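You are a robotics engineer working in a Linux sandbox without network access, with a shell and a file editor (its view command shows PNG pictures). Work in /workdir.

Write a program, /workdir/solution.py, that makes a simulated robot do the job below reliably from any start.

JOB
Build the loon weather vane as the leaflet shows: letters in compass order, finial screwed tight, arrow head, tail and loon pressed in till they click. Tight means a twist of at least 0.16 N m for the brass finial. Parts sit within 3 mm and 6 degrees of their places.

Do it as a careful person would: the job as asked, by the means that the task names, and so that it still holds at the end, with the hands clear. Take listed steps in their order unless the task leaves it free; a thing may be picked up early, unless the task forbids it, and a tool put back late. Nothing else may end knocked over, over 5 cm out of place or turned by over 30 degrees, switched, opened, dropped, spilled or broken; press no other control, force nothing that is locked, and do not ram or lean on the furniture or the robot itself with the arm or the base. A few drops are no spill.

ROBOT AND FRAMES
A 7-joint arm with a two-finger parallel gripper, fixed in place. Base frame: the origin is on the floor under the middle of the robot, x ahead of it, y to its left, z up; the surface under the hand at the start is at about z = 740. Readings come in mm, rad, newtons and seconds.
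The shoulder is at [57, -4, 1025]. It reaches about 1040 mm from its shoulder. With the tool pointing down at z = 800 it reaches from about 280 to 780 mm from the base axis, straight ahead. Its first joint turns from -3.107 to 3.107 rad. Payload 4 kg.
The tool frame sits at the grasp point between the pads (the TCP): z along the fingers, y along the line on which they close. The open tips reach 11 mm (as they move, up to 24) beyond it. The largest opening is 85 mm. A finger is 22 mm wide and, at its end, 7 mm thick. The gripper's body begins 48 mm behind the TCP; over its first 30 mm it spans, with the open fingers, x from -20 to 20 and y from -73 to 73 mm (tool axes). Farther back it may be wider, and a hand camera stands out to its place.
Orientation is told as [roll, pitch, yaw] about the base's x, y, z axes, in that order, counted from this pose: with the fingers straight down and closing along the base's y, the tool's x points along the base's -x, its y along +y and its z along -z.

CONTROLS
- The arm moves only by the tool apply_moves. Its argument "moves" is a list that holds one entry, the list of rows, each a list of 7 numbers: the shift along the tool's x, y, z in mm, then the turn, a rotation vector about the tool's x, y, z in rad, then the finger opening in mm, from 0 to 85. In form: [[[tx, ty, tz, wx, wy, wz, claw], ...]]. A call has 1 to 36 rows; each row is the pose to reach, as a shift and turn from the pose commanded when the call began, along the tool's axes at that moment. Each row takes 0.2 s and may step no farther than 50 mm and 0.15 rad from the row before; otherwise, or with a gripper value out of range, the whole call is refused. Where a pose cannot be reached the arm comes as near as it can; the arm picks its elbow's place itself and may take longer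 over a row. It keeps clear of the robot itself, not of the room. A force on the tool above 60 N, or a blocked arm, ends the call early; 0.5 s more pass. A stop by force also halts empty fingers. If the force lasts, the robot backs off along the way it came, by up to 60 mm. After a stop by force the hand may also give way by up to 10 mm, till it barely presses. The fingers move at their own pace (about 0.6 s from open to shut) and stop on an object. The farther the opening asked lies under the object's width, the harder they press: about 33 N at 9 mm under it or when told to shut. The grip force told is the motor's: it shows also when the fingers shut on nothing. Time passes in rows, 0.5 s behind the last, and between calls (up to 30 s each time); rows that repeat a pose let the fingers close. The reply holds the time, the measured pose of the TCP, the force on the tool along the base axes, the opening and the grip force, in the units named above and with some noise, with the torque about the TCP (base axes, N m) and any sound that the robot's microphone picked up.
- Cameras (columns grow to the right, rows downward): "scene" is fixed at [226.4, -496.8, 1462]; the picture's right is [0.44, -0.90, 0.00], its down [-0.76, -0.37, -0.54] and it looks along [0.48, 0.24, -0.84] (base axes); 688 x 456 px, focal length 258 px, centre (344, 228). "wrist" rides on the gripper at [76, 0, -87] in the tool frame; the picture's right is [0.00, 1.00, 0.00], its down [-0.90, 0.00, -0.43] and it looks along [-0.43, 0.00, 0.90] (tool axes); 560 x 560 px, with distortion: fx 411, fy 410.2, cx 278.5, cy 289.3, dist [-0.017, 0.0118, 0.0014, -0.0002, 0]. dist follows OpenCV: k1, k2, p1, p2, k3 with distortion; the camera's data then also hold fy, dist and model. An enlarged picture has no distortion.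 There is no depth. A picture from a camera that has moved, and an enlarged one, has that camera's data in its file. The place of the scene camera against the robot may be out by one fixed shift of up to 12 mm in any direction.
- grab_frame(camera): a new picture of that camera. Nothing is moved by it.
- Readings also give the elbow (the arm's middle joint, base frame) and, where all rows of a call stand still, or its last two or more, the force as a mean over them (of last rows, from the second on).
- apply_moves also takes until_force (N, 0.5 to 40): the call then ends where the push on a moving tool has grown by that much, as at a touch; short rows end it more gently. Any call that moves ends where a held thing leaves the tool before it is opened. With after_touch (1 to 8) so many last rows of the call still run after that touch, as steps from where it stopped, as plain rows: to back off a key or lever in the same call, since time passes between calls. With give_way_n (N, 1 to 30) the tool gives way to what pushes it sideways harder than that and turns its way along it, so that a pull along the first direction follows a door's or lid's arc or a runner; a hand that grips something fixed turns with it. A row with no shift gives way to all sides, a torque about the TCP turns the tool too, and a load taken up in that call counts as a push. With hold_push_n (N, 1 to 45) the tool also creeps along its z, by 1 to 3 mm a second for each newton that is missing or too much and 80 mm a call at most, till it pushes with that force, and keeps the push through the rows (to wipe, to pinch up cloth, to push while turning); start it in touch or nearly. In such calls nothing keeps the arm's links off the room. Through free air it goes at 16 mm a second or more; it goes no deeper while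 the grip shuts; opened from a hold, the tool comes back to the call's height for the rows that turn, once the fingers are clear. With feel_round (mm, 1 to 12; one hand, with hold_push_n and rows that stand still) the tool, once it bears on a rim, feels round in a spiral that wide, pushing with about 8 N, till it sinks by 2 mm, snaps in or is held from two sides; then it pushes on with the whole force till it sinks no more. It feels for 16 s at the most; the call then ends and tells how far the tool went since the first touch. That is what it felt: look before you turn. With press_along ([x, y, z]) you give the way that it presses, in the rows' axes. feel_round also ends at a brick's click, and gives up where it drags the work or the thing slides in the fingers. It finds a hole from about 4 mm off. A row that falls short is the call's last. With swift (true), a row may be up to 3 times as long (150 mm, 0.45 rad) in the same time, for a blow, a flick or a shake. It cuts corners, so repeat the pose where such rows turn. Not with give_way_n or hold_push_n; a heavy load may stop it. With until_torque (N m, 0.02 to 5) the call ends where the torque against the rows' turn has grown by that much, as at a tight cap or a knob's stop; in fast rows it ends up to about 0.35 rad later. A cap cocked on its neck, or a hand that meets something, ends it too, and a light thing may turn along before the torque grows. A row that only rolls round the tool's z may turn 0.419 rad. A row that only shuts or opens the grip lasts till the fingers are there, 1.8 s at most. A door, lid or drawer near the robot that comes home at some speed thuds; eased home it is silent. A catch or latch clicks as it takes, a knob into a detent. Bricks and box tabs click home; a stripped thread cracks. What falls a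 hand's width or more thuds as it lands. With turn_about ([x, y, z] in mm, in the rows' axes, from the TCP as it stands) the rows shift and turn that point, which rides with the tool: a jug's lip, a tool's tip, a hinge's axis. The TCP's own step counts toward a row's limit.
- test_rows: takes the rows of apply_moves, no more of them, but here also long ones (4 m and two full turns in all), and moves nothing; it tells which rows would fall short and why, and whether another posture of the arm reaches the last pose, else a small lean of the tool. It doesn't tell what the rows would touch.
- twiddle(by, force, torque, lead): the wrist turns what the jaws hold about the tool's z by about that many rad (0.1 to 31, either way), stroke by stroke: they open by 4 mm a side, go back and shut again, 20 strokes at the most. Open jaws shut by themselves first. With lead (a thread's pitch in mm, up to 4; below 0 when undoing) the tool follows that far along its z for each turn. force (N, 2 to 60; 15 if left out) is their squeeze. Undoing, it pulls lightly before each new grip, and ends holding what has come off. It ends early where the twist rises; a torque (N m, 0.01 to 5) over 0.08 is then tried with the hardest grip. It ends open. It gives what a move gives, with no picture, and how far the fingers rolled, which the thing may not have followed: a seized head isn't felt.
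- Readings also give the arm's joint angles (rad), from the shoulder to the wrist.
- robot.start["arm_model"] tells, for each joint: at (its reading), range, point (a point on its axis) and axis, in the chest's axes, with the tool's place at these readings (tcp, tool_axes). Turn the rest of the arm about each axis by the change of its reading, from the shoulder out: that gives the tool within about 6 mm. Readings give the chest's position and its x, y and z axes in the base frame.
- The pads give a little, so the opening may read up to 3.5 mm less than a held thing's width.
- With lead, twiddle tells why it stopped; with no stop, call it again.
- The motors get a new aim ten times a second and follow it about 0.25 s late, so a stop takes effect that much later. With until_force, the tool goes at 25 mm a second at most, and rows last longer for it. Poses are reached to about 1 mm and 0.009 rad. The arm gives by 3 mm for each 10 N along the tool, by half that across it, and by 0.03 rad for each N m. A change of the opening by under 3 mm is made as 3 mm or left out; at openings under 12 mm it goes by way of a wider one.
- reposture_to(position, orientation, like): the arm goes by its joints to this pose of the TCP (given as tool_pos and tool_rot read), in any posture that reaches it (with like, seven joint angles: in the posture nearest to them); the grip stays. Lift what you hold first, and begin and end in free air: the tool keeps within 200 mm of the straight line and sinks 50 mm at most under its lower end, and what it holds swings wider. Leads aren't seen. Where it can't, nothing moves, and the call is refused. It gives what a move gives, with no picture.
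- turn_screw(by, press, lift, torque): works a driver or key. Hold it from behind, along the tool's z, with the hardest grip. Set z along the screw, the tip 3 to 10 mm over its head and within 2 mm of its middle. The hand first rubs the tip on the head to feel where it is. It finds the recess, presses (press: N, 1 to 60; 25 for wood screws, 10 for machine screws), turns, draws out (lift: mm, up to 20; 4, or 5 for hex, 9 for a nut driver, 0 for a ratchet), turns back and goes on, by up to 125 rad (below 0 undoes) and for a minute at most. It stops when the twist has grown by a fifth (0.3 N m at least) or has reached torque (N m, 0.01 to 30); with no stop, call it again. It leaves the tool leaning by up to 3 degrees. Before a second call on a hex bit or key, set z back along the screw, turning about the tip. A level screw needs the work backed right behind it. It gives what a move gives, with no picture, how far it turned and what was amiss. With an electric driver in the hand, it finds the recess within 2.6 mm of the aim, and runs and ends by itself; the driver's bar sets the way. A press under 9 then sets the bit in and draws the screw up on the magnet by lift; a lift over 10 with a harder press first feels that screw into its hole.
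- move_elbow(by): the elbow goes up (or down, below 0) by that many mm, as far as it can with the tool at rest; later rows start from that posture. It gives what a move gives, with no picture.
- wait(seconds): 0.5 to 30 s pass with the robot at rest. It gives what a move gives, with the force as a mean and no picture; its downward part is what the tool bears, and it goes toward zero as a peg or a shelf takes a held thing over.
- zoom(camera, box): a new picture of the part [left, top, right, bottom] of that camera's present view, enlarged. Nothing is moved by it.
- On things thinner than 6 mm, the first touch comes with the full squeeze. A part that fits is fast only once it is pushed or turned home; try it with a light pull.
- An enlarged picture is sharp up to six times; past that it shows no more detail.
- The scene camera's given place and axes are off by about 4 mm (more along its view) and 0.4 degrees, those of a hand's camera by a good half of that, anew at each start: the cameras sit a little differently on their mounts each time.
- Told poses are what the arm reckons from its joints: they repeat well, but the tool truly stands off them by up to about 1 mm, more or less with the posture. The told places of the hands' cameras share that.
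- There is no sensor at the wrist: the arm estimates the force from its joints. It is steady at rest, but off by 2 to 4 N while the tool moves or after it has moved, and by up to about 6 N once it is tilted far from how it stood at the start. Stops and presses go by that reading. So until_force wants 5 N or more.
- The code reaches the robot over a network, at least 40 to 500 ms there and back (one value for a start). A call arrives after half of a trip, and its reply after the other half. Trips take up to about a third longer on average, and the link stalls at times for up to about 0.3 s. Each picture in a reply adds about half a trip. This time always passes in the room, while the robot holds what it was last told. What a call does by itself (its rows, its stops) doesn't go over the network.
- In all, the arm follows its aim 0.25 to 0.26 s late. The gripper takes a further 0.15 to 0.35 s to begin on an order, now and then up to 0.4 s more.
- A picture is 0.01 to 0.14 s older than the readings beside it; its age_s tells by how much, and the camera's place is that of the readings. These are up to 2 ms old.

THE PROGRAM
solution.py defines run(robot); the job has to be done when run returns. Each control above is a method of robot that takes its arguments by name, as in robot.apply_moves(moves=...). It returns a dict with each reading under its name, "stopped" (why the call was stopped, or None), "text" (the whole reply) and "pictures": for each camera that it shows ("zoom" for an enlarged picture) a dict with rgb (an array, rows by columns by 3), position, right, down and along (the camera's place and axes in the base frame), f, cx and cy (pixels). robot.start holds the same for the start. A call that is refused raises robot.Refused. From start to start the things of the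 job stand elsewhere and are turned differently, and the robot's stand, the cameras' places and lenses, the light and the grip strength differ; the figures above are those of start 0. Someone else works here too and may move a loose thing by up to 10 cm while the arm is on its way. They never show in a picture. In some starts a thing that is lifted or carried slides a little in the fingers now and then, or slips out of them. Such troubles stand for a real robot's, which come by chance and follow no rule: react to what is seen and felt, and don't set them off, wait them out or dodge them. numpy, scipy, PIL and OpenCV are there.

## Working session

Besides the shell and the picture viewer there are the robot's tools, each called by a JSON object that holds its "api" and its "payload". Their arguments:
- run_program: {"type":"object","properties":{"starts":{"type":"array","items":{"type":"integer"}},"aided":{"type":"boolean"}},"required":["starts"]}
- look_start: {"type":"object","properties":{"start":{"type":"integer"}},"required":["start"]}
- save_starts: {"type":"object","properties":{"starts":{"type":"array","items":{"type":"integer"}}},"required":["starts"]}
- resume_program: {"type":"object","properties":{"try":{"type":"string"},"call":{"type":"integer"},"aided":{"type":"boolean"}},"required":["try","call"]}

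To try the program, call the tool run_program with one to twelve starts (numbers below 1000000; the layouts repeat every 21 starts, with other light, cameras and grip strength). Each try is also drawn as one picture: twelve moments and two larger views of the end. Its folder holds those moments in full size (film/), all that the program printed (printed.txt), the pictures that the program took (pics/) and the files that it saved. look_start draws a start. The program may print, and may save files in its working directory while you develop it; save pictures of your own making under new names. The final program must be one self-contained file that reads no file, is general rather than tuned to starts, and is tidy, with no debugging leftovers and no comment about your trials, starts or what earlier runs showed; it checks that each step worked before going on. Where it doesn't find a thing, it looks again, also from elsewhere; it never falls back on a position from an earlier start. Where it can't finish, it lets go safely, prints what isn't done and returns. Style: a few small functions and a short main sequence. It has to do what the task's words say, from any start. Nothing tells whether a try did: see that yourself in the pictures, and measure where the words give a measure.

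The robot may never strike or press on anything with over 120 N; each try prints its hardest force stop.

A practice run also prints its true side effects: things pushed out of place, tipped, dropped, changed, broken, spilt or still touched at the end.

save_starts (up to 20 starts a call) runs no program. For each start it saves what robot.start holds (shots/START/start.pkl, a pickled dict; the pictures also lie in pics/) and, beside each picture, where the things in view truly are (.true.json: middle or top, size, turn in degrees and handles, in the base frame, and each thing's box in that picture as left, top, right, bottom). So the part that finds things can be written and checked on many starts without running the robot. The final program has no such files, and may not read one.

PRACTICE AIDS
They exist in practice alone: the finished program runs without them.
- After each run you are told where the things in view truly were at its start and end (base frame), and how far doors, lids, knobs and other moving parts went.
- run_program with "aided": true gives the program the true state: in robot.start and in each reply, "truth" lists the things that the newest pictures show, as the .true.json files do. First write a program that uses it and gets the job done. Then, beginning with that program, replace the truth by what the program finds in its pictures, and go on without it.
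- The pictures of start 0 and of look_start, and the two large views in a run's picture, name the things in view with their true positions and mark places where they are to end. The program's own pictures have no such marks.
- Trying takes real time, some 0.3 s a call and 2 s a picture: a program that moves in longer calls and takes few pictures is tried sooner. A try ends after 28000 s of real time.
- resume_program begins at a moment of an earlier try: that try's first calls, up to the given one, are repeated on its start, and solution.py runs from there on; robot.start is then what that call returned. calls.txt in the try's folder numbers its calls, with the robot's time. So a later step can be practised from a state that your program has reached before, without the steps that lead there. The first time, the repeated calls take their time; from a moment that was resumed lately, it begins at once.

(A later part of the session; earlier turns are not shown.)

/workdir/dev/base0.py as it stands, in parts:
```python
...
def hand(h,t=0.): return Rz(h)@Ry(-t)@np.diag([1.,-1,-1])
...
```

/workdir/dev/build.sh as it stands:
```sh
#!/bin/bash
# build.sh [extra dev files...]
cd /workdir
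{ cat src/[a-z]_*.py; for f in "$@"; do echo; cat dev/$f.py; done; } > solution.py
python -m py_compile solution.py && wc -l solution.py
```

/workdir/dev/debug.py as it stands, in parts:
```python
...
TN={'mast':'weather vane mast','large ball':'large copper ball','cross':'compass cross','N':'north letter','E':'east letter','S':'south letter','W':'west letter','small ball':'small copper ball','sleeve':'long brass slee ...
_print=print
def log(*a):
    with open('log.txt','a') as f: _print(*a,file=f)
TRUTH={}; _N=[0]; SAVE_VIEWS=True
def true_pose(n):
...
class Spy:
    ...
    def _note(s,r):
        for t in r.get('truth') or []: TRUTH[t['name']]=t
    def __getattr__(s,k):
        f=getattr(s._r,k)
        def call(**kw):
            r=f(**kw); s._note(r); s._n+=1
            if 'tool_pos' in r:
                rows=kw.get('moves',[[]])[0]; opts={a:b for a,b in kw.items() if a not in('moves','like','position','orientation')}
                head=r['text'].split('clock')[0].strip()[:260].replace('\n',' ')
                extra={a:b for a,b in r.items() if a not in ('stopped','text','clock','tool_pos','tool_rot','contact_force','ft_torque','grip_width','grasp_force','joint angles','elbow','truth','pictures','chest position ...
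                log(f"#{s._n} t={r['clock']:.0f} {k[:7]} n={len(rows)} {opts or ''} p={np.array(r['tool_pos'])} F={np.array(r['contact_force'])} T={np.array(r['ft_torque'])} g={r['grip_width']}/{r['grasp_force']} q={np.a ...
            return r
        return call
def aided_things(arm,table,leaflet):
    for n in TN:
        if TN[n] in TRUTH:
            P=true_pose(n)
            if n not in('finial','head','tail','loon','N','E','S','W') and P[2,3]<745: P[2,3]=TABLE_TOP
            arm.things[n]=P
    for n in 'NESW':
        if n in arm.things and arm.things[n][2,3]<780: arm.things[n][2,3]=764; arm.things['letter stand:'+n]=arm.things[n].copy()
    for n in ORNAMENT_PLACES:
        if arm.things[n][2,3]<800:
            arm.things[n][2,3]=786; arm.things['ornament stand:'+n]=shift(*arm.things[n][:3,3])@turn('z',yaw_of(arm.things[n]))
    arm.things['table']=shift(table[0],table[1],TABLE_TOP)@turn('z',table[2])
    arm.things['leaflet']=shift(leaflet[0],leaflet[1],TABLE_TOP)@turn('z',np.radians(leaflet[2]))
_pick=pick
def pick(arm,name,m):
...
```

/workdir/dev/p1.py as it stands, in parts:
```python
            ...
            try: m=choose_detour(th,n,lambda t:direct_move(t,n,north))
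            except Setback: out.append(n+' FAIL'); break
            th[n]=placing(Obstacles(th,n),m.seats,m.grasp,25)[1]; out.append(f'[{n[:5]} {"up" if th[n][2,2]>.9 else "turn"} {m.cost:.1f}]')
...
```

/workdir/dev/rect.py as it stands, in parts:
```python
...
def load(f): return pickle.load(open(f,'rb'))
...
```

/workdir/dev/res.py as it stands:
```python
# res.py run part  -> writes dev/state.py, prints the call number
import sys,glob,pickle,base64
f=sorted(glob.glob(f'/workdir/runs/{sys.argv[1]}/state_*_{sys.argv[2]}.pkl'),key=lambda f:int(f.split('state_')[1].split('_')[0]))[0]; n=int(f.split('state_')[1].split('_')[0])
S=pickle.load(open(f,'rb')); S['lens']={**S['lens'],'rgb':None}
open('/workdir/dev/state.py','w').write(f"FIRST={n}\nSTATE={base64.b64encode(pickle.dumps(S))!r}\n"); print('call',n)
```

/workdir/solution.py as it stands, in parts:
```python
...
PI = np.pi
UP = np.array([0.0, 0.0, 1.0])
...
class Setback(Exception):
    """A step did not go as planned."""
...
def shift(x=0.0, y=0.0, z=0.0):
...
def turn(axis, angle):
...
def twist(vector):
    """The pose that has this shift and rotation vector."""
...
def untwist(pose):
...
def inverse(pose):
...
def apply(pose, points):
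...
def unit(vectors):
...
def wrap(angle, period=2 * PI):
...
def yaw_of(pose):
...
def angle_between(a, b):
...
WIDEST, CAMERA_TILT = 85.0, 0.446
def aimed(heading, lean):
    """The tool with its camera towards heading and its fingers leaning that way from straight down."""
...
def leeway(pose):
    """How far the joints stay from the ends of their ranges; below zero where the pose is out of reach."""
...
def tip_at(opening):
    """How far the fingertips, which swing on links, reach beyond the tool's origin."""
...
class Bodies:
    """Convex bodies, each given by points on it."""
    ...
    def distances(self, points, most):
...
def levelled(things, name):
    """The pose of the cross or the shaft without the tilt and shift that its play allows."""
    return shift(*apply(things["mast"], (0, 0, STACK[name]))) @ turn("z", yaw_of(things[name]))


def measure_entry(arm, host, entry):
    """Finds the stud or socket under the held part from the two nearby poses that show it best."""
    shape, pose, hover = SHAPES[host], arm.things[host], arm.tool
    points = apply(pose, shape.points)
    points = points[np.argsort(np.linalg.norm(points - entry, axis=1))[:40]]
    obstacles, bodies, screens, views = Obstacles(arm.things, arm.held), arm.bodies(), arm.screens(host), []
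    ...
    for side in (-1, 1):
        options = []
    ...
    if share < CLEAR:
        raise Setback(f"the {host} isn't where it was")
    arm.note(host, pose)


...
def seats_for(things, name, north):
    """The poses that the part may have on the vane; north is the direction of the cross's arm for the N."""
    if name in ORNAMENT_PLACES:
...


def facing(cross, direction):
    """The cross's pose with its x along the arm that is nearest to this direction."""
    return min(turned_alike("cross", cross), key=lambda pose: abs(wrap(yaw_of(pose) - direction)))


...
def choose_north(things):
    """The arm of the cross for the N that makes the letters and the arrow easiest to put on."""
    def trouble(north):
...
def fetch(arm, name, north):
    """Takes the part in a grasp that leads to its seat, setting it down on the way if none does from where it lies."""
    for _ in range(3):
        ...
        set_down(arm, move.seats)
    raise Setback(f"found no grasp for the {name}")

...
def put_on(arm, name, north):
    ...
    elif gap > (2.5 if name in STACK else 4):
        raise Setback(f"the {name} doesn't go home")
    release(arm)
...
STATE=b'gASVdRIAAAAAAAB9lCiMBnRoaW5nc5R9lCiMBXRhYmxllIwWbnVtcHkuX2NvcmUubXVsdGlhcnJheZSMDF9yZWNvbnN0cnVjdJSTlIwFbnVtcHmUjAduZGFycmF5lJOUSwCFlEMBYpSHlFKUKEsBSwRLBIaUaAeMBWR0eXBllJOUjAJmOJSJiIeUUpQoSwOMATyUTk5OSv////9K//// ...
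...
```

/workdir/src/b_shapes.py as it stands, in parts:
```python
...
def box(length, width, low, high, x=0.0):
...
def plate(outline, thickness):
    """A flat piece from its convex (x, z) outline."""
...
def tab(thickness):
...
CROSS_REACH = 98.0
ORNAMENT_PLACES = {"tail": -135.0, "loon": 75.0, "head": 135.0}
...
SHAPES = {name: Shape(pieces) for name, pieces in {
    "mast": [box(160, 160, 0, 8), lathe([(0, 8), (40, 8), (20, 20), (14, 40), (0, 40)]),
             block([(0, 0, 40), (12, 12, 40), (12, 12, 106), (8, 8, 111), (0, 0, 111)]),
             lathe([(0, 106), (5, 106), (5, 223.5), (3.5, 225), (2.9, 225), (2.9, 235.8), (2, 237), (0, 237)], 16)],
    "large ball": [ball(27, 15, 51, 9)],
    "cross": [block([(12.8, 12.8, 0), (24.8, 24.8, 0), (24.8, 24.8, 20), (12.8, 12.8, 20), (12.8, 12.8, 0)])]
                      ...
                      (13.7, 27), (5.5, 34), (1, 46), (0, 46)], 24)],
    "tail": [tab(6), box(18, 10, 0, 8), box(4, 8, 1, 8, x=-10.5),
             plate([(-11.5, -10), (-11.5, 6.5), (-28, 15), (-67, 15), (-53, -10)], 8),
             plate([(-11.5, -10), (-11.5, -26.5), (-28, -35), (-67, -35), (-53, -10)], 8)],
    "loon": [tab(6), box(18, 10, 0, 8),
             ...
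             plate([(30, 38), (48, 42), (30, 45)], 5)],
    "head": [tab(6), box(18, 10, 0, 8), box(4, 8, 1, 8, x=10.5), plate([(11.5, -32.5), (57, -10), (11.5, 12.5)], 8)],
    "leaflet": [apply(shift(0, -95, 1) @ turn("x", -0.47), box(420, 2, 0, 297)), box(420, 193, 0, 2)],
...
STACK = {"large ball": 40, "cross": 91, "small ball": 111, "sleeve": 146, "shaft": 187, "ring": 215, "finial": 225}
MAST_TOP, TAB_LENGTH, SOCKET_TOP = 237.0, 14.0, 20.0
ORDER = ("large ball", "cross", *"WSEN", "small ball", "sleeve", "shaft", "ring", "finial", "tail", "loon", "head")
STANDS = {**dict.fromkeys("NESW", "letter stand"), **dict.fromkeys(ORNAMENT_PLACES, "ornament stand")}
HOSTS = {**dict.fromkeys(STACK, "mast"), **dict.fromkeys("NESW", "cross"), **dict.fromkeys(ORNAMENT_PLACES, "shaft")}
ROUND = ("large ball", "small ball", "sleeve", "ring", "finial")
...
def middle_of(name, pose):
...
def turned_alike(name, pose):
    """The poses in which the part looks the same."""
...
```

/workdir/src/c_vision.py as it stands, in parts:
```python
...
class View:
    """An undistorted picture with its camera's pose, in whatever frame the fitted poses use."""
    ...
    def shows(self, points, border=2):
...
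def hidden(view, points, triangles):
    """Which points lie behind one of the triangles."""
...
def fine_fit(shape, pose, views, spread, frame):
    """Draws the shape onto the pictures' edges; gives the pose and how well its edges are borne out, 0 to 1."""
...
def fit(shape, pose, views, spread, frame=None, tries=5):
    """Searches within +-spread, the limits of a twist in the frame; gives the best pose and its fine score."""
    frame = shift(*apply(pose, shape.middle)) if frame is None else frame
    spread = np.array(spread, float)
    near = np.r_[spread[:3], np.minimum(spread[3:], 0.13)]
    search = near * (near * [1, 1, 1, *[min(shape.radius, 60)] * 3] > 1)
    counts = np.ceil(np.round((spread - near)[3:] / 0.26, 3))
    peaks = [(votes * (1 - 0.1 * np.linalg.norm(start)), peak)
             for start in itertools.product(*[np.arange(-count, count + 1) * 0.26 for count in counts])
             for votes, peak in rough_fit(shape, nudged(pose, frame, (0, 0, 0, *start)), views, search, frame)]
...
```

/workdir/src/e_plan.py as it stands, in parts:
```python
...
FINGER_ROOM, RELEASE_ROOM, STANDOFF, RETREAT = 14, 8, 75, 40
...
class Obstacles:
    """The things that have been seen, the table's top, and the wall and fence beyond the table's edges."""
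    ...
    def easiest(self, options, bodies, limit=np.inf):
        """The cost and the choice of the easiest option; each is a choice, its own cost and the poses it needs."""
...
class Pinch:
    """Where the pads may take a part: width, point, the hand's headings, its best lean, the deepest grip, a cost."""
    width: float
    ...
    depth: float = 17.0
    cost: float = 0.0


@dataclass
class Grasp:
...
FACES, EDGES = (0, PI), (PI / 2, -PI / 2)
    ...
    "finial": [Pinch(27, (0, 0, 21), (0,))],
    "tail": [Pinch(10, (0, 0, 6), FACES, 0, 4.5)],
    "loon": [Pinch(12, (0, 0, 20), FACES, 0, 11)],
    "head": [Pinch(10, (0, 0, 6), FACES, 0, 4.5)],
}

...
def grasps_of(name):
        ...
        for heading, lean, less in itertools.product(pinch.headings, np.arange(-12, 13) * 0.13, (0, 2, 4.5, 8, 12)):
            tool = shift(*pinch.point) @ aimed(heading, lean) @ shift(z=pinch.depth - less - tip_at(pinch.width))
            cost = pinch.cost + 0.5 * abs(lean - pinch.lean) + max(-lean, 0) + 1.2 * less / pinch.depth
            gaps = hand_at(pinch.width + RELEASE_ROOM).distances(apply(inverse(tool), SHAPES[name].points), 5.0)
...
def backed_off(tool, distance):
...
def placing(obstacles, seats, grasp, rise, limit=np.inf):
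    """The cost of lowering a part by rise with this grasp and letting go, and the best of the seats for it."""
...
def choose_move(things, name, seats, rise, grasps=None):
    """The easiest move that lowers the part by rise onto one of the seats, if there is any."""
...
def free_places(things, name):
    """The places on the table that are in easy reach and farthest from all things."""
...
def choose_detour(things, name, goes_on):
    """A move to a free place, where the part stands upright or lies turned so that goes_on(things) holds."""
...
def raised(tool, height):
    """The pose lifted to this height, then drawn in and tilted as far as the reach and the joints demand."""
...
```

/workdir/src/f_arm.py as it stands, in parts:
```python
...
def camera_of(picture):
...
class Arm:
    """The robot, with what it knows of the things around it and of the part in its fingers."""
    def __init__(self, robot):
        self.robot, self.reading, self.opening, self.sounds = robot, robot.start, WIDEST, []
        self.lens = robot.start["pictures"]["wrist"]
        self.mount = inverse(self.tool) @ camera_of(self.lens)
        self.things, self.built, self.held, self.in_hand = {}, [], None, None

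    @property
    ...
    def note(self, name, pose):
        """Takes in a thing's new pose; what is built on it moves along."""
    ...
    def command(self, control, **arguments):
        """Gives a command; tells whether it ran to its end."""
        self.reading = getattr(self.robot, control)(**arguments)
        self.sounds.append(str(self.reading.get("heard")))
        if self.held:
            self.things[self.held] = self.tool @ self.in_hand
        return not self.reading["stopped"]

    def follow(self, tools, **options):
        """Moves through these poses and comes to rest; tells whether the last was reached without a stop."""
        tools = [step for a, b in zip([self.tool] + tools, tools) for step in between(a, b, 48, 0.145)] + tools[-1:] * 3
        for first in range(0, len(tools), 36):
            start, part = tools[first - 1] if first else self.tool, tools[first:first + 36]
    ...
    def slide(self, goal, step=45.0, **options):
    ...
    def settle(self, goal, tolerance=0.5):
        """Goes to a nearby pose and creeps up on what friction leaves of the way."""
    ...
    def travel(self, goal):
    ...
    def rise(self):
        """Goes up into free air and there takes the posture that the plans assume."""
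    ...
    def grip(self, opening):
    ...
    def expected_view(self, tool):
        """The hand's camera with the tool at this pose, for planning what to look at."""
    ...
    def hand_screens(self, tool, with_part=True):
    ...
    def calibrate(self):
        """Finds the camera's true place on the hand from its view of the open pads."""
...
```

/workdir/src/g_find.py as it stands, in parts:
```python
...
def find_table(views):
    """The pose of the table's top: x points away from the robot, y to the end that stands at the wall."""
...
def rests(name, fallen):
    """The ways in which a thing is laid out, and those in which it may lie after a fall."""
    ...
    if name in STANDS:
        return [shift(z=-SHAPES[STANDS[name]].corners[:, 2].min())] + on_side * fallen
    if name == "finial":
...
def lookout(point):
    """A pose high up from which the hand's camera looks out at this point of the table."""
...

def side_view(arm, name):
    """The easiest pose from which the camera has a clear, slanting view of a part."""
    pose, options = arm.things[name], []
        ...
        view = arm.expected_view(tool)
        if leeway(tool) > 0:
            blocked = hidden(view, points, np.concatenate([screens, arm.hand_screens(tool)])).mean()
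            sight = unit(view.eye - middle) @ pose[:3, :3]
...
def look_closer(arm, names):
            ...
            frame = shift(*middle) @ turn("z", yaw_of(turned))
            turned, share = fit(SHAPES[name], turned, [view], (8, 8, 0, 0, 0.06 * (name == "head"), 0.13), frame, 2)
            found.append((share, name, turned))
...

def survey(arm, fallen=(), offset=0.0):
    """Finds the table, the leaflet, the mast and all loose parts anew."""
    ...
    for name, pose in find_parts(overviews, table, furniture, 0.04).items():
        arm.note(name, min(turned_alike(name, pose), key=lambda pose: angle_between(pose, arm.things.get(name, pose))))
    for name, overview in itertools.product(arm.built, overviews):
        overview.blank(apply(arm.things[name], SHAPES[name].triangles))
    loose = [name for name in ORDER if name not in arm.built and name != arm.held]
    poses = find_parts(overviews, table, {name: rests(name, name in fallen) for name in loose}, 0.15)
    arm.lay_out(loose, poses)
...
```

View /workdir/v/head.png

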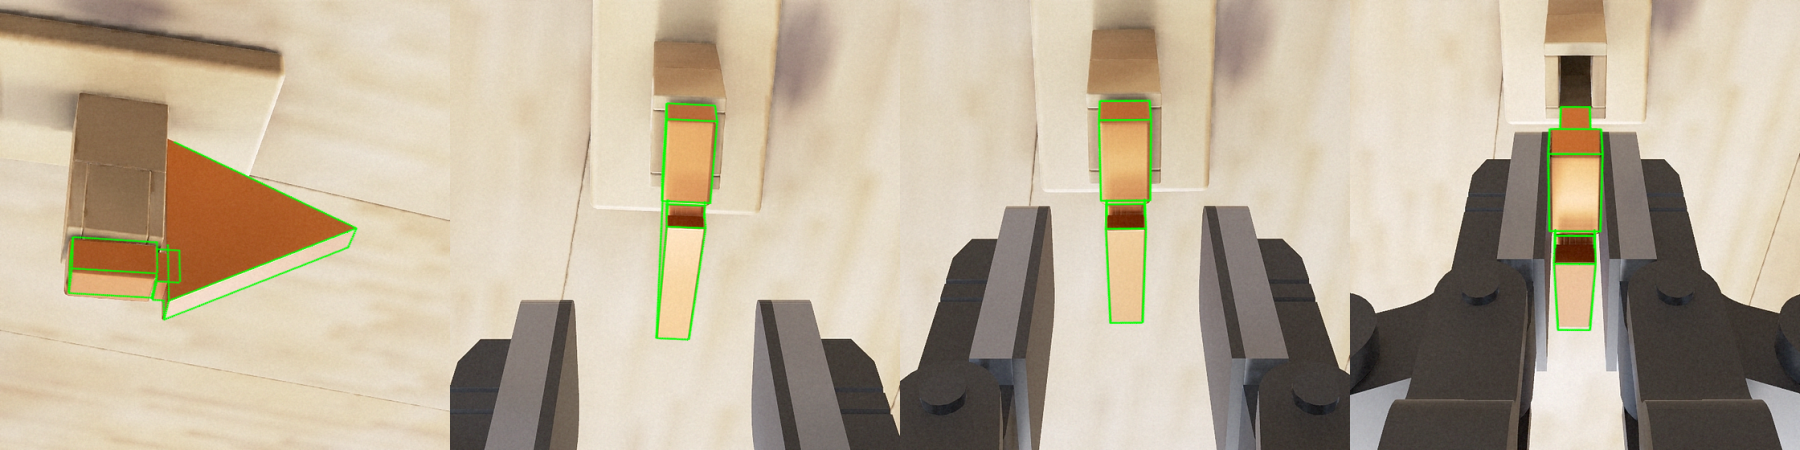

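```bash
cd /workdir && python - <<'E'
import re
def sub(f,a,b,n=1):
    s=open(f).read(); assert s.count(a)>=1,(f,a); open(f,'w').write(s.replace(a,b) if n==0 else s.replace(a,b,n))
f='src/b_shapes.py'
sub(f,'''    "tail": [tab(6), box(18, 10, 0, 8), box(4, 8, 1, 8, x=-10.5),
             plate([(-11.5, -10), (-11.5, 6.5), (-28, 15), (-67, 15), (-53, -10)], 8),
             plate([(-11.5, -10), (-11.5, -26.5), (-28, -35), (-67, -35), (-53, -10)], 8)],''',
'''    "tail": [tab(6), box(18, 10, 0, 8), box(5, 7.5, 1, 8.25, x=-11.5),
             plate([(-12, -10), (-12, 5.75), (-28.5, 15), (-66, 15), (-53, -10)], 7.4),
             plate([(-12, -10), (-12, -25.75), (-28.5, -35), (-66, -35), (-53, -10)], 7.4)],''')
sub(f,'''box(18, 10, 0, 8), box(4, 8, 1, 8, x=10.5), plate([(11.5, -32.5), (57, -10), (11.5, 12.5)], 8)],''',
'''box(18, 9.8, 0, 8), box(3, 7.5, 1, 9, x=10.5), plate([(11.5, -30), (54.5, -8), (11.5, 14)], 7.8)],''')
f='src/c_vision.py'
sub(f,'''    spread = np.array(spread, float)
    near = np.r_[spread[:3], np.minimum(spread[3:], 0.13)]''','''    spread, step = np.array(spread, float), 0.26 if shape.radius < 100 else 0.13
    near = np.r_[spread[:3], np.minimum(spread[3:], step / 2)]''')
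sub(f,"(spread - near)[3:] / 0.26, 3)","(spread - near)[3:] / step, 3)")
sub(f,"np.arange(-count, count + 1) * 0.26 for","np.arange(-count, count + 1) * step for")
sub(f,"votes * (1 - 0.1 * np.linalg.norm(start))","votes * (1 - 0.1 * min(np.linalg.norm(start), 0.7))")
f='src/e_plan.py'
sub(f,'''    """Where the pads may take a part: width, point, the hand's headings, its best lean, the deepest grip, a cost."""''',
'''    """Where the pads may take a part: width, point, the hand's headings, best lean, deepest grip, cost and slant."""''')
sub(f,'''    cost: float = 0.0
''','''    cost: float = 0.0
    slant: float = 0.0
''')
sub(f,'''    "tail": [Pinch(10, (0, 0, 6), FACES, 0, 4.5)],
    "loon": [Pinch(12, (0, 0, 20), FACES, 0, 11)],
    "head": [Pinch(10, (0, 0, 6), FACES, 0, 4.5)],
''','''    "tail": [Pinch(10, (0, 0, 6), FACES, 0, 4.5), Pinch(75, (-28.5, 0, 12), EDGES, 0, 10, 3)],
    "loon": [Pinch(12, (0, 0, 20), FACES, 0, 11), Pinch(74, (-9, 0, 14), EDGES, 0, 10, 3)],
    "head": [Pinch(10, (0, 0, 6), FACES, 0, 4.5), Pinch(65, (23.5, 0, 3), EDGES, 0, 10, 3, 0.245)],
''')
sub(f,'''            tool = shift(*pinch.point) @ aimed(heading, lean) @ shift(z=pinch.depth - less - tip_at(pinch.width))
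''','''            tool = shift(*pinch.point) @ turn("y", pinch.slant) @ aimed(heading, lean)
            tool = tool @ shift(z=pinch.depth - less - tip_at(pinch.width))
''')
f='src/f_arm.py'
sub(f,'''        self.things, self.built, self.held, self.in_hand = {}, [], None, None
''','''        self.things, self.built, self.fallen, self.north = {}, [], set(), None
        self.held, self.in_hand, self.bias = None, np.eye(4), np.eye(4)
''')
sub(f,'''        if self.held:
            self.things[self.held] = self.tool @ self.in_hand
        return''','''        if self.held:
            self.things[self.held] = self.tool @ self.in_hand
            if self.width < 3:
                name, self.held = self.held, None
                self.fallen.add(name)
                del self.things[name]
                raise Setback(f"the {name} slipped out of the fingers")
        return''')
f='src/g_find.py'
sub(f,'''        return [shift(z=-SHAPES[STANDS[name]].corners[:, 2].min())] + on_side * fallen''',
'''        sag = shift(z=0.4) @ turn("y", 0.045) if name == "head" else np.eye(4)
        return [shift(z=-SHAPES[STANDS[name]].corners[:, 2].min()) @ sag] + on_side * fallen''')
sub(f,'''"""The easiest pose from which the camera has a clear, slanting view of a part."""''','''"""The easiest pose, other than the present one, from which the camera has a clear, slanting view of a part."""''')
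sub(f,'''        if leeway(tool) > 0:
            blocked''','''        if leeway(tool) > 0 and np.linalg.norm(view.eye - arm.expected_view(arm.tool).eye) > 120 * elsewhere:
            blocked''')
sub(f,'def side_view(arm, name):','def side_view(arm, name, elsewhere=False):')
sub(f,'The easiest pose, other than the present one, from','The easiest pose from')
sub(f,"(8, 8, 0, 0, 0.06 * (name == \"head\"), 0.13)","(8, 8, 0, 0, 0, 0.13)")
sub(f,'def survey(arm, fallen=(), offset=0.0):','def survey(arm, offset):')
sub(f,'''        arm.note(name, min(turned_alike(name, pose), key=lambda pose: angle_between(pose, arm.things.get(name, pose))))
''','''        known = arm.things.get(name, np.eye(4))
        pose = min(turned_alike(name, pose), key=lambda pose: angle_between(pose, known))
        if np.linalg.norm(pose[:3, 3] - known[:3, 3]) > 5 or angle_between(pose, known) > 0.06:
            arm.note(name, pose)
''')
sub(f,'rests(name, name in fallen)','rests(name, name in arm.fallen)')
E
cat > src/h_job.py <<'E'


# ---------------------------------------------------------------- handling parts

CLEAR = 0.5


def measure(arm, name, spread, frame=None):
    """Looks at a thing and corrects its pose if it shows clearly; tells whether it did."""
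    shape, pose = SHAPES[name], arm.things[name]
    view = arm.look(middle_of(name, pose), 2 * shape.radius + 25, name)
    pose, share = fit(shape, pose, [view], spread, frame)
    if share > CLEAR:
        arm.note(name, pose)
    return share > CLEAR


def fit_held(arm):
    """Fits the held part's shape to a picture; it has not turned unless a turned pose fits clearly better."""
    name, shape, pads = arm.held, SHAPES[arm.held], arm.tool @ shift(z=12)
    pose, rolls = arm.things[name] @ inverse(arm.bias), 0.1 if "ball" in name else 0.003
    middle, size = (pads[:3, 3], 130) if shape.radius > 100 else (middle_of(name, pose), 2 * shape.radius + 25)
    views = [arm.look(middle, size, name)]
    kept = fine_fit(shape, pose, views, np.array([1, 0.3, 1, 0.003, 0.005, 0.003]), pads)
    slid = fit(shape, pose, views, (7, 0.3, 7, rolls, 0.65, rolls), pads)
    return slid if slid[1] > kept[1] + 0.05 else kept


def measure_held(arm):
    """Corrects how the part lies between the pads if it shows clearly; tells whether it did."""
    pose, share = fit_held(arm)
    if share > CLEAR:
        arm.things[arm.held] = pose @ arm.bias
        arm.in_hand = inverse(arm.tool) @ arm.things[arm.held]
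    return share > CLEAR


def take_hold(arm, name, grasp):
    """Notes how the part lies between the pads, and by how much a fit of its shape errs from that."""
    askew = untwist(inverse(arm.tool) @ arm.things[name] @ grasp.tool)
    arm.held, arm.in_hand, arm.bias = name, twist(askew * (1, 0, 1, 0, 1, 0)) @ inverse(grasp.tool), np.eye(4)
    pose = arm.things[name] = arm.tool @ arm.in_hand
    seen, share = fit_held(arm)
    if share > CLEAR and np.linalg.norm(middle_of(name, seen) - middle_of(name, pose)) < 4:
        arm.bias = inverse(seen) @ pose


def aim_at(arm, name, reach):
    """Corrects where a resting part is and how it is turned."""
    pose = arm.things[name]
    if not measure(arm, name, (reach, reach, 0, 0, 0, 0 if name in ROUND and pose[2, 2] > 0.9 else 0.1)):
        raise Setback(f"the {name} isn't where it was")


def reach_for(arm, name, grasp):
    """Brings the open fingers round a part and shuts them."""
    arm.grip(grasp.width + FINGER_ROOM)
    arm.travel(backed_off(arm.things[name] @ grasp.tool, STANDOFF))
    aim_at(arm, name, 10)
    arm.slide(backed_off(arm.things[name] @ grasp.tool, 35))
    aim_at(arm, name, 2)
    tool = arm.things[name] @ grasp.tool
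    arm.settle(backed_off(tool, 35), 1.5)
    if arm.slide(tool, 5, until_force=10):
        arm.settle(tool, 0.8)
        arm.grip(0)
        if abs(arm.width - grasp.width) < 4:
            return
        arm.grip(grasp.width + FINGER_ROOM)
    arm.slide(backed_off(tool, STANDOFF), 15)
    raise Setback(f"missed the {name}")


def pick(arm, name, move):
    arm.things[name] = move.pose
    reach_for(arm, name, move.grasp)
    take_hold(arm, name, move.grasp)
    arm.slide(shift(z=35) @ arm.tool, 12)


def release(arm):
    arm.held = None
    arm.grip(arm.width + RELEASE_ROOM + 1)
    arm.slide(backed_off(arm.tool, RETREAT), 15)


def hover_over(arm, seats, rise, margin=0):
    """Carries the held part to rise above the seat that is easiest for the way it is held; gives that seat."""
    grasp = Grasp(inverse(arm.in_hand), round(arm.width), 0)
    seat = placing(Obstacles(arm.things, arm.held), seats, grasp, rise)[1]
    if seat is None:
        raise Setback(f"can't bring the {arm.held} to its place as it is held")
    goal = shift(z=rise) @ seat @ grasp.tool
    arm.travel(raised(goal, goal[2, 3] + margin) if margin else goal)
    if not measure_held(arm) and not measure_held(arm):
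        raise Setback(f"can't see how the {arm.held} lies in the fingers")
    return seat


def bring_down(arm, seat, depth, force):
    """Lowers the held part from just above its entry until it bears; gives how far it stays above the seat."""
    goal = seat @ inverse(arm.in_hand)
    arm.settle(shift(z=depth + 4) @ goal)
    arm.slide(shift(z=-4) @ goal, 3 if depth < 30 else 5, until_force=force)
    measure_held(arm)
    return arm.things[arm.held][2, 3] - seat[2, 3]


def set_down(arm, seats):
    name = arm.held
    seat = hover_over(arm, seats, 25)
    bring_down(arm, seat, 2, 6)
    release(arm)
    arm.things[name] = seat
    arm.fallen.add(name)


def lay_aside(arm):
    """Lowers the held part onto a free place, however it lies in the fingers, and lets go."""
    name, obstacles, bodies = arm.held, Obstacles(arm.things, arm.held), arm.bodies()
    options = []
    for place, heading, lean in itertools.product(free_places(arm.things, name), range(12), np.arange(-3, 4) * 0.3):
        tool = aimed(heading * PI / 6, lean)
        points = apply(tool @ arm.in_hand, SHAPES[name].corners)
        tool = shift(*place - (*points.mean(0)[:2], points[:, 2].min() - 25)) @ tool
        options.append((tool, np.ptp(points[:, 2]) / 20, [tool]))
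    tool = obstacles.easiest(options, bodies)[1]
    if tool is None:
        raise Setback(f"found no place for the {name}")
    arm.travel(tool)
    arm.slide(shift(z=-45) @ tool, 3, until_force=6)
    release(arm)
    arm.fallen.add(name)
E
cat > src/i_main.py <<'E'


# ---------------------------------------------------------------- building the vane

def facing(cross, direction):
    """The cross's pose with its x along the arm that is nearest to this direction."""
    return min(turned_alike("cross", cross), key=lambda pose: abs(wrap(yaw_of(pose) - direction)))


def seats_for(things, name, north):
    """The poses that the part may have on the vane; north is the direction of the cross's arm for the N."""
    if name in ORNAMENT_PLACES:
        return [things["shaft"] @ shift(ORNAMENT_PLACES[name], 0, SOCKET_TOP)]
    if name in STACK:
        seat = things["mast"] @ shift(z=STACK[name])
        if name == "shaft":
            return [shift(*seat[:3, 3]) @ turn("z", yaw_of(facing(things["cross"], north - PI / 2)))]
        return turned_alike(name, seat)
    bar = facing(things["cross"], north - "NESW".index(name) * PI / 2)
    return [bar @ shift(CROSS_REACH, 0, SOCKET_TOP) @ turn("z", PI if name in "SW" else 0)]


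def depth_of(name):
    return MAST_TOP - STACK[name] if name in STACK else TAB_LENGTH


def rise_of(name):
    return depth_of(name) + (5 if name == "finial" else 15)


def direct_move(things, name, north):
    grasps = None
    if name == "finial":
        grasps = [Grasp(shift(z=21) @ aimed(0, lean) @ shift(z=17 - tip_at(27)), 27, 50 * lean)
                  for lean in np.arange(9) * 0.015]
    return choose_move(things, name, seats_for(things, name, north), rise_of(name), grasps)


def choose_north(things):
    """The arm of the cross for the N that makes the letters and the arrow easiest to put on."""
    def trouble(north):
        later = {**things, "cross": things["mast"] @ shift(z=STACK["cross"])}
        later["shaft"] = seats_for(later, "shaft", north)[0]
        moves = [direct_move(later, name, north) for name in STANDS if name in things]
        arrow = Bodies([np.concatenate([apply(seats_for(later, name, north)[0], SHAPES[name].points)
                                        for name in ORNAMENT_PLACES])])
        gap = arrow.distances(apply(things["leaflet"], SHAPES["leaflet"].points), 40.0).min()
        return sum(move.cost if move else 20 for move in moves) + (40 - gap) ** 2 / 100
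    return min(yaw_of(things["mast"]) + np.arange(4) * PI / 2, key=trouble)


def fetch(arm, name):
    """Takes the part in a grasp that leads to its seat, setting it down on the way if none does from where it lies."""
    for _ in range(3):
        move = direct_move(arm.things, name, arm.north)
        if move:
            return pick(arm, name, move)
        move = choose_detour(arm.things, name, lambda things: direct_move(things, name, arm.north))
        pick(arm, name, move)
        set_down(arm, move.seats)
    raise Setback(f"found no grasp for the {name}")


def levelled(things, name):
    """The pose of the cross or the shaft without the tilt and shift that its play allows."""
    return shift(*apply(things["mast"], (0, 0, STACK[name]))) @ turn("z", yaw_of(things[name]))


def measure_swing(arm, most):
    """Finds where the shaft, which turns freely, points now."""
    arm.note("shaft", levelled(arm.things, "shaft"))
    if not measure(arm, "shaft", (0.9, 0.9, 0.5, 0.01, 0.04, most), arm.things["shaft"] @ shift(z=14)):
        raise Setback("the shaft isn't where it was")


def peek_at(arm, host, entry):
    """Pictures of the stud or socket under the held part, from the pose on either side that shows it best."""
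    points, hover = apply(arm.things[host], SHAPES[host].points), arm.tool
    points = points[np.argsort(np.linalg.norm(points - entry, axis=1))[:40]]
    obstacles, bodies, screens, views = Obstacles(arm.things, arm.held), arm.bodies(), arm.screens(host), []
    level = turn("z", yaw_of(hover @ turn("z", -PI / 2)) + PI / 2)
    for side in (-1, 1):
        options = []
        for step in itertools.product((-50, -25, 0, 25), (20 * side, 40 * side), (0, 20)):
            tool = shift(*apply(level, step)) @ hover
            view = arm.expected_view(tool)
            unseen = hidden(view, points, np.concatenate([screens, arm.hand_screens(tool)])) | ~view.shows(points, 30)
            options.append((tool, 5 * unseen.mean() + (abs(step[0]) + step[2] - abs(step[1])) / 150, [tool]))
        peek = obstacles.easiest(options, bodies)[1]
        if peek is not None:
            arm.slide(peek, 25)
            views.append(arm.look(entry - (0, 0, 8), 70, host))
    arm.slide(hover, 25)
    return views


def measure_entry(arm, host, entry):
    """Corrects the pose of the mast, the cross or the shaft from close to where the held part is to enter."""
    views = peek_at(arm, host, entry)
    if host == "mast":
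        pose, share = fit(SHAPES[host], arm.things[host], views, (8, 8, 0.9, 0, 0, 0), shift(*entry))
    else:
        pose = levelled(arm.things, host)
        hub = shift(*middle_of(host, pose)) @ turn("z", np.arctan2(*(entry - pose[:3, 3])[1::-1]))
        pose, share = fit(SHAPES[host], pose, views, (3, 0.9, 0.5, 0.015, 0.045, 0.065), hub)
    if share < CLEAR:
        raise Setback(f"the {host} isn't where it was")
    arm.note(host, pose)


def line_up(arm):
    """Brings the held part over its entry and measures both; gives its seat."""
    name, host = arm.held, HOSTS[arm.held]
    hover_over(arm, seats_for(arm.things, name, arm.north), rise_of(name), 20)
    if host == "shaft":
        measure_swing(arm, 0.45)
    seat = hover_over(arm, seats_for(arm.things, name, arm.north), rise_of(name))
    on_host = inverse(arm.things[host]) @ seat
    measure_entry(arm, host, apply(seat, (0, 0, depth_of(name) if host == "mast" else 0)))
    measure_held(arm)
    return arm.things[host] @ on_host


def press_home(arm):
    """Presses harder and harder until the tab snaps in; tells whether it did or, failing a sound, resists a pull."""
    for force in (12, 18, 25, 32):
        if "snap" in arm.sounds:
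            break
        arm.slide(shift(z=-force / 2 - 8) @ arm.tool, 1.5, until_force=force)
        arm.slide(shift(z=1) @ arm.tool)
    return "snap" in arm.sounds or not arm.slide(shift(z=20) @ arm.tool, 1.5, until_force=8)


def screw_tight(arm):
    """Turns the finial down until it resists the twist; tells whether it did."""
    tight = False
    for _ in range(6):
        if not tight:
            arm.command("twiddle", by=25, force=25, torque=0.24, lead=1.0)
            tight = "twist" in str(arm.reading["stopped"])
    if not tight:
        arm.grip(0)
    return tight


def insert(arm):
    """Seats the held part; where it lands on a rim it is drawn back and aimed anew. Gives the seat."""
    name = arm.held
    for nudge in (0, 0, 2, -2, 4, -4):
        seat = line_up(arm)
        hover, arm.sounds = arm.tool, ""
        aside = nudge * unit(np.cross(hover[:3, 1], UP))
        if bring_down(arm, shift(*aside) @ seat, depth_of(name), 8) < (9 if name == "finial" else 4):
            if screw_tight(arm) if name == "finial" else name not in ORNAMENT_PLACES or press_home(arm):
                return seat
        arm.slide(shift(z=hover[2, 3] - arm.tool[2, 3]) @ arm.tool, 5, until_force=20)
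    raise Setback(f"the {name} doesn't go home")


def seen_at(arm, name, seat):
    """Tells whether the part shows at this seat, from here or from one of two other sides."""
    for look in range(3):
        arm.things[name] = seat
        if look:
            arm.travel(side_view(arm, name, elsewhere=True))
        if measure(arm, name, (3, 3, 4, 0.015, 0.015, 0 if name in ROUND else 0.13)):
            if np.linalg.norm(arm.things[name][:3, 3] - seat[:3, 3]) < (4 if name in STACK else 7):
                return True
    del arm.things[name]
    arm.fallen.add(name)
    return False


def put_on(arm, name):
    if name not in arm.things:
        raise Setback(f"can't find the {name}")
    if arm.held != name:
        fetch(arm, name)
    seat = insert(arm)
    release(arm)
    if not seen_at(arm, name, seat):
        raise Setback(f"the {name} isn't on its seat")
    arm.built.append(name)


def point_arrow_east(arm, tolerance):
    """Looks where the arrow points and swings it back by its bar if that is too far from east."""
    grasps = [Grasp(shift(-80, 0, 11) @ aimed(heading, lean) @ shift(z=6 - tip_at(8)), 8, abs(lean))
              for heading in FACES for lean in np.arange(-3, 7) * 0.13]
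    for _ in range(4):
        arm.travel(lookout(arm.things["mast"][:3, 3]))
        measure_swing(arm, PI)
        pose = levelled(arm.things, "shaft")
        swing = wrap(yaw_of(seats_for(arm.things, "shaft", arm.north)[0]) - yaw_of(pose))
        if abs(swing) < tolerance:
            return
        arc = [pose @ turn("z", angle) for angle in np.linspace(0, np.clip(swing, -1.2, 1.2), 13)]
        move = choose_move(arm.things, "shaft", arc[-1:], 0, grasps)
        if move is None:
            break
        reach_for(arm, "shaft", move.grasp)
        on_shaft = inverse(levelled(arm.things, "shaft")) @ arm.tool
        arm.follow([step @ on_shaft for step in arc[1:]], until_force=10)
        arm.note("shaft", arm.tool @ inverse(on_shaft))
        release(arm)
    print("The arrow does not point east.")


def check_vane(arm):
    """Looks the finished vane over; a letter or an ornament that has come off counts as loose again."""
    point_arrow_east(arm, 0.06)
    for name in STANDS:
        if not seen_at(arm, name, arm.things[name]):
            arm.built.remove(name)
            raise Setback(f"the {name} has come off")


def get_ready(arm):
    arm.calibrate()
    views = [View(p["rgb"], camera_of(p), p["f"], (p["cx"], p["cy"])) for p in arm.robot.start["pictures"].values()]
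    arm.things["table"] = find_table(views)


def take_stock(arm, attempt):
    """Finds out how far the vane has got and where everything else is, looking from other places each time."""
    arm.rise()
    name = next((name for name in ORDER if name not in arm.built), None)
    if name in arm.fallen and name not in (*arm.things, "finial", *ORNAMENT_PLACES):
        if seen_at(arm, name, seats_for(arm.things, name, arm.north)[0]):
            return arm.built.append(name)
    for look in range(3):
        survey(arm, (0, 60, -60, 30, -30)[(attempt + look) % 5])
        missing = [name for name in ("mast", "leaflet", *ORDER) if name not in arm.things]
        arm.fallen.update(missing if look else ())
        if not missing:
            break
    if "mast" in missing or "leaflet" in missing:
        raise Setback(f"can't find the {missing[0]}")
    if "cross" not in arm.built:
        arm.north = choose_north(arm.things)
    if "shaft" in arm.built:
        point_arrow_east(arm, PI if arm.held else 0.3)


def stand_clear(arm):
    """Lays aside what is still in the fingers and raises the hand."""
    for step in (lay_aside, Arm.rise)[not arm.held:]:
        try:
            step(arm)
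        except (Setback, arm.robot.Refused) as setback:
            print("Setback:", setback)


def run(robot):
    arm, stuck_with = Arm(robot), None
    get_ready(arm)
    for attempt in range(12):
        try:
            take_stock(arm, attempt)
            for name in ORDER:
                if name not in arm.built:
                    put_on(arm, name)
            check_vane(arm)
            break
        except (Setback, robot.Refused) as setback:
            print("Setback:", setback)
            if arm.held and arm.held == stuck_with:
                stand_clear(arm)
            stuck_with = arm.held
    stand_clear(arm)
    missing = [name for name in ORDER if name not in arm.built]
    print("Not done: " + ", ".join(missing) if missing else "The weather vane is built.")
E
python - <<'E'
def sub(f,a,b,n=1):
    s=open(f).read(); assert s.count(a)>=1,(f,a); open(f,'w').write(s.replace(a,b,n))
f='/workdir/src/f_arm.py'
sub(f,'robot.start, WIDEST, []','robot.start, WIDEST, ""')
sub(f,'self.sounds.append(str(self.reading.get("heard")))','self.sounds += self.reading.get("heard") or ""')
f='/workdir/dev/debug.py'
sub(f,'''        for t in r.get('truth') or []: TRUTH[t['name']]=t
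''','''        out=[]
        for t in r.get('truth') or []:
            TRUTH[t['name']]=t; n=NT.get(t['name'],t['name']); c=np.array(t['centre']); a=ARM[0]
            if a is not None and a.held==n and 'tool_pos' in r:
                T=shift(*r['tool_pos']); T[:3,:3]=Rotation.from_euler('xyz',r['tool_rot']).as_matrix(); T=T@turn('y',PI)
                l=apply(inverse(T),c); old=HELD.get(n)
                if old is None or np.abs(l-old).max()>1.3: HELD[n]=l; out.append(f"   * in hand {n} {l} tilt={t['tilt']} yaw={t['yaw']} belief={apply(a.in_hand,SHAPES[n].middle)}")
                LAST.pop(n,None)
            else:
                HELD.pop(n,None); old=LAST.get(n)
                if old is None: LAST[n]=t
                elif np.abs(c-old['centre']).max()>1.5 or (abs(wrap(t['yaw']-old['yaw'],360))>1.5 and n not in ROUND) or abs(t['tilt']-old['tilt'])>1.5:
                    LAST[n]=t; out.append(f"   * moved {n} {old['centre']} {old['yaw']} {old['tilt']} -> {t['centre']} {t['yaw']} {t['tilt']}")
        return out
''')
sub(f,"TRUTH={};","NT={b:a for a,b in TN.items()}; ARM=[None]; LAST={}; HELD={}; TRUTH={};")
sub(f,"r=f(**kw); s._note(r); s._n+=1","r=f(**kw); out=s._note(r); s._n+=1")
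sub(f,'''head,extra or '')
''','''head,extra or '')
            for o in out: log(o)
''')
s=open(f).read(); a=s.index('def aided_things'); b=s.index('_pick=pick'); s=s[:a]+s[b:]
s+='''_fit_held=fit_held
def fit_held(arm):
    P,q=_fit_held(arm); d=untwist(shift(z=-12)@inverse(arm.tool)@P@arm.bias@inverse(arm.things[arm.held])@arm.tool@shift(z=12))
    log(f'  held q={q:.2f} d={d[:3]} w={np.degrees(d[3:])} at={middle_of(arm.held,P@arm.bias)}'); return P,q
_bring_down=bring_down
def bring_down(*a):
    g=_bring_down(*a); log(f'  GAP {g:.1f}'); return g
def print(*a): _print(*a); log('!!!',*a)
KEYS=('things','built','held','in_hand','bias','mount','opening','north','fallen')
_put_on=put_on
def put_on(arm,name):
    _pk.dump({**{k:getattr(arm,k) for k in KEYS},'lens':{**arm.lens,'rgb':None}},open(f'state_{arm.robot._n}_{name.replace(" ","")}.pkl','wb'))
    log('=====',name,f'cpu={_tm.process_time():.0f}'); _put_on(arm,name)
_survey=survey
def survey(arm,offset):
    _pk.dump({**{k:getattr(arm,k) for k in KEYS},'lens':{**arm.lens,'rgb':None}},open(f'state_{arm.robot._n}_survey.pkl','wb'))
    log('===== survey',offset); _survey(arm,offset); log({n:middle_of(n,p).round(1).tolist() for n,p in arm.things.items() if n in SHAPES})
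_init=Arm.__init__
def _new_init(arm,robot):
    ARM[0]=None
    if 'STATE' in globals():
        import base64
        S=_pk.loads(base64.b64decode(STATE)); S['lens']['rgb']=np.zeros((560,560,3),np.uint8)
        arm.robot=Spy(robot); arm.sounds=''; arm.fallen=set(); arm.bias=np.eye(4); arm.__dict__.update(S); arm.command('wait',seconds=0.5)
    else: _init(arm,Spy(robot))
    ARM[0]=arm
Arm.__init__=_new_init
if 'STATE' in globals():
    def get_ready(arm): pass
    _take_stock=take_stock
    def take_stock(arm,attempt):
        if attempt or globals().get('RESURVEY'): _take_stock(arm,attempt)
'''
open(f,'w').write(s)
E
python dev/res.py 019_start2 tail; dev/build.sh state debug; python -m pyflakes solution.py 2>/dev/null | head
```

```text
call 375
1676 solution.py
```

```bash
cd /workdir/dev && python - <<'E'
from lib import *
f='/workdir/runs/019_start2/state_375_tail.pkl'; S=pickle.load(open(f,'rb'))
P=S['things']['head']; print(P); S['things']['head']=shift(*P[:2,3],786.4)@turn('z',yaw_of(P))@turn('y',.045); pickle.dump(S,open(f,'wb'))
E
cd ..; python dev/res.py 019_start2 tail; dev/build.sh state debug
```

```text
[[  0.189   0.982   0.    462.241]
 [ -0.982   0.189   0.    -44.261]
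 [ -0.     -0.      1.    786.   ]
 [  0.      0.      0.      1.   ]]
call 375
1676 solution.py
```

{"api": "resume_program", "payload": {"try": "019_start2", "call": 375, "aided": true}}

```text
start 2: the program ran to its end; ended at 2002 s after 1332 calls; force stops 0; side effects: none; picture: runs/020_start2/film.png
truly, at the start (base frame, mm): weather vane mast middle [492.0, 305.0, 858.0], turned 98.0 degrees; large copper ball middle [326.0, 175.0, 765.0], turned 170.0 degrees; compass cross middle [604.0, 656.0, 750.0], turned 32.0 degrees; north letter middle [335.0, 475.0, 780.0], turned -90.0 degrees; east letter middle [335.0, 615.0, 780.0], turned -90.0 degrees; south letter middle [335.0, 405.0, 780.0], turned -90.0 degrees; west letter middle [335.0, 545.0, 781.0], turned -90.0 degrees; small copper ball middle [279.0, 19.0, 758.0], turned 119.0 degrees; long brass sleeve middle [335.0, -12.0, 761.0], turned -80.0 degrees; arrow shaft middle [590.0, 5.0, 754.0], turned 68.0 degrees; white bearing ring middle [358.0, 107.0, 744.0], turned -171.0 degrees; brass finial middle [271.0, 411.0, 754.0], turned 60.0 degrees; arrow head middle [468.0, -66.0, 777.0], turned -82.0 degrees; loon figure middle [452.0, 45.0, 804.0], turned -82.0 degrees; arrow tail middle [436.0, 158.0, 776.0], turned -82.0 degrees; letter holder middle [335.0, 510.0, 752.0], turned -90.0 degrees
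truly, at the end (base frame, mm): weather vane mast middle [492.0, 305.0, 858.0], turned 98.0 degrees; large copper ball middle [492.0, 305.0, 805.0], turned -1.0 degrees; compass cross middle [491.0, 305.0, 841.0], turned 98.0 degrees; north letter middle [505.0, 208.0, 866.0], turned -82.0 degrees; east letter middle [395.0, 291.0, 866.0], turned -172.0 degrees; south letter middle [477.0, 402.0, 866.0], turned -81.0 degrees; west letter middle [588.0, 319.0, 867.0], turned -172.0 degrees; small copper ball middle [492.0, 306.0, 869.0], turned 143.0 degrees; long brass sleeve middle [492.0, 305.0, 907.0], turned -163.0 degrees; arrow shaft middle [492.0, 305.0, 942.0], turned -171.0 degrees; white bearing ring middle [492.0, 305.0, 960.0], turned -27.0 degrees; brass finial middle [492.0, 305.0, 989.0], turned -135.0 degrees; loon figure middle [417.0, 293.0, 969.0], turned -171.0 degrees; arrow tail middle [653.0, 330.0, 932.0], turned -171.0 degrees
Setback: the shaft isn't where it was
Setback: the shaft isn't where it was
Setback: can't find the head
Setback: can't find the head
Setback: can't find the head
Setback: can't find the head
Setback: can't find the head
Setback: can't find the head
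Setback: can't find the head
Setback: can't find the head
Setback: can't find the head
Setback: can't find the head
Not done: head
```

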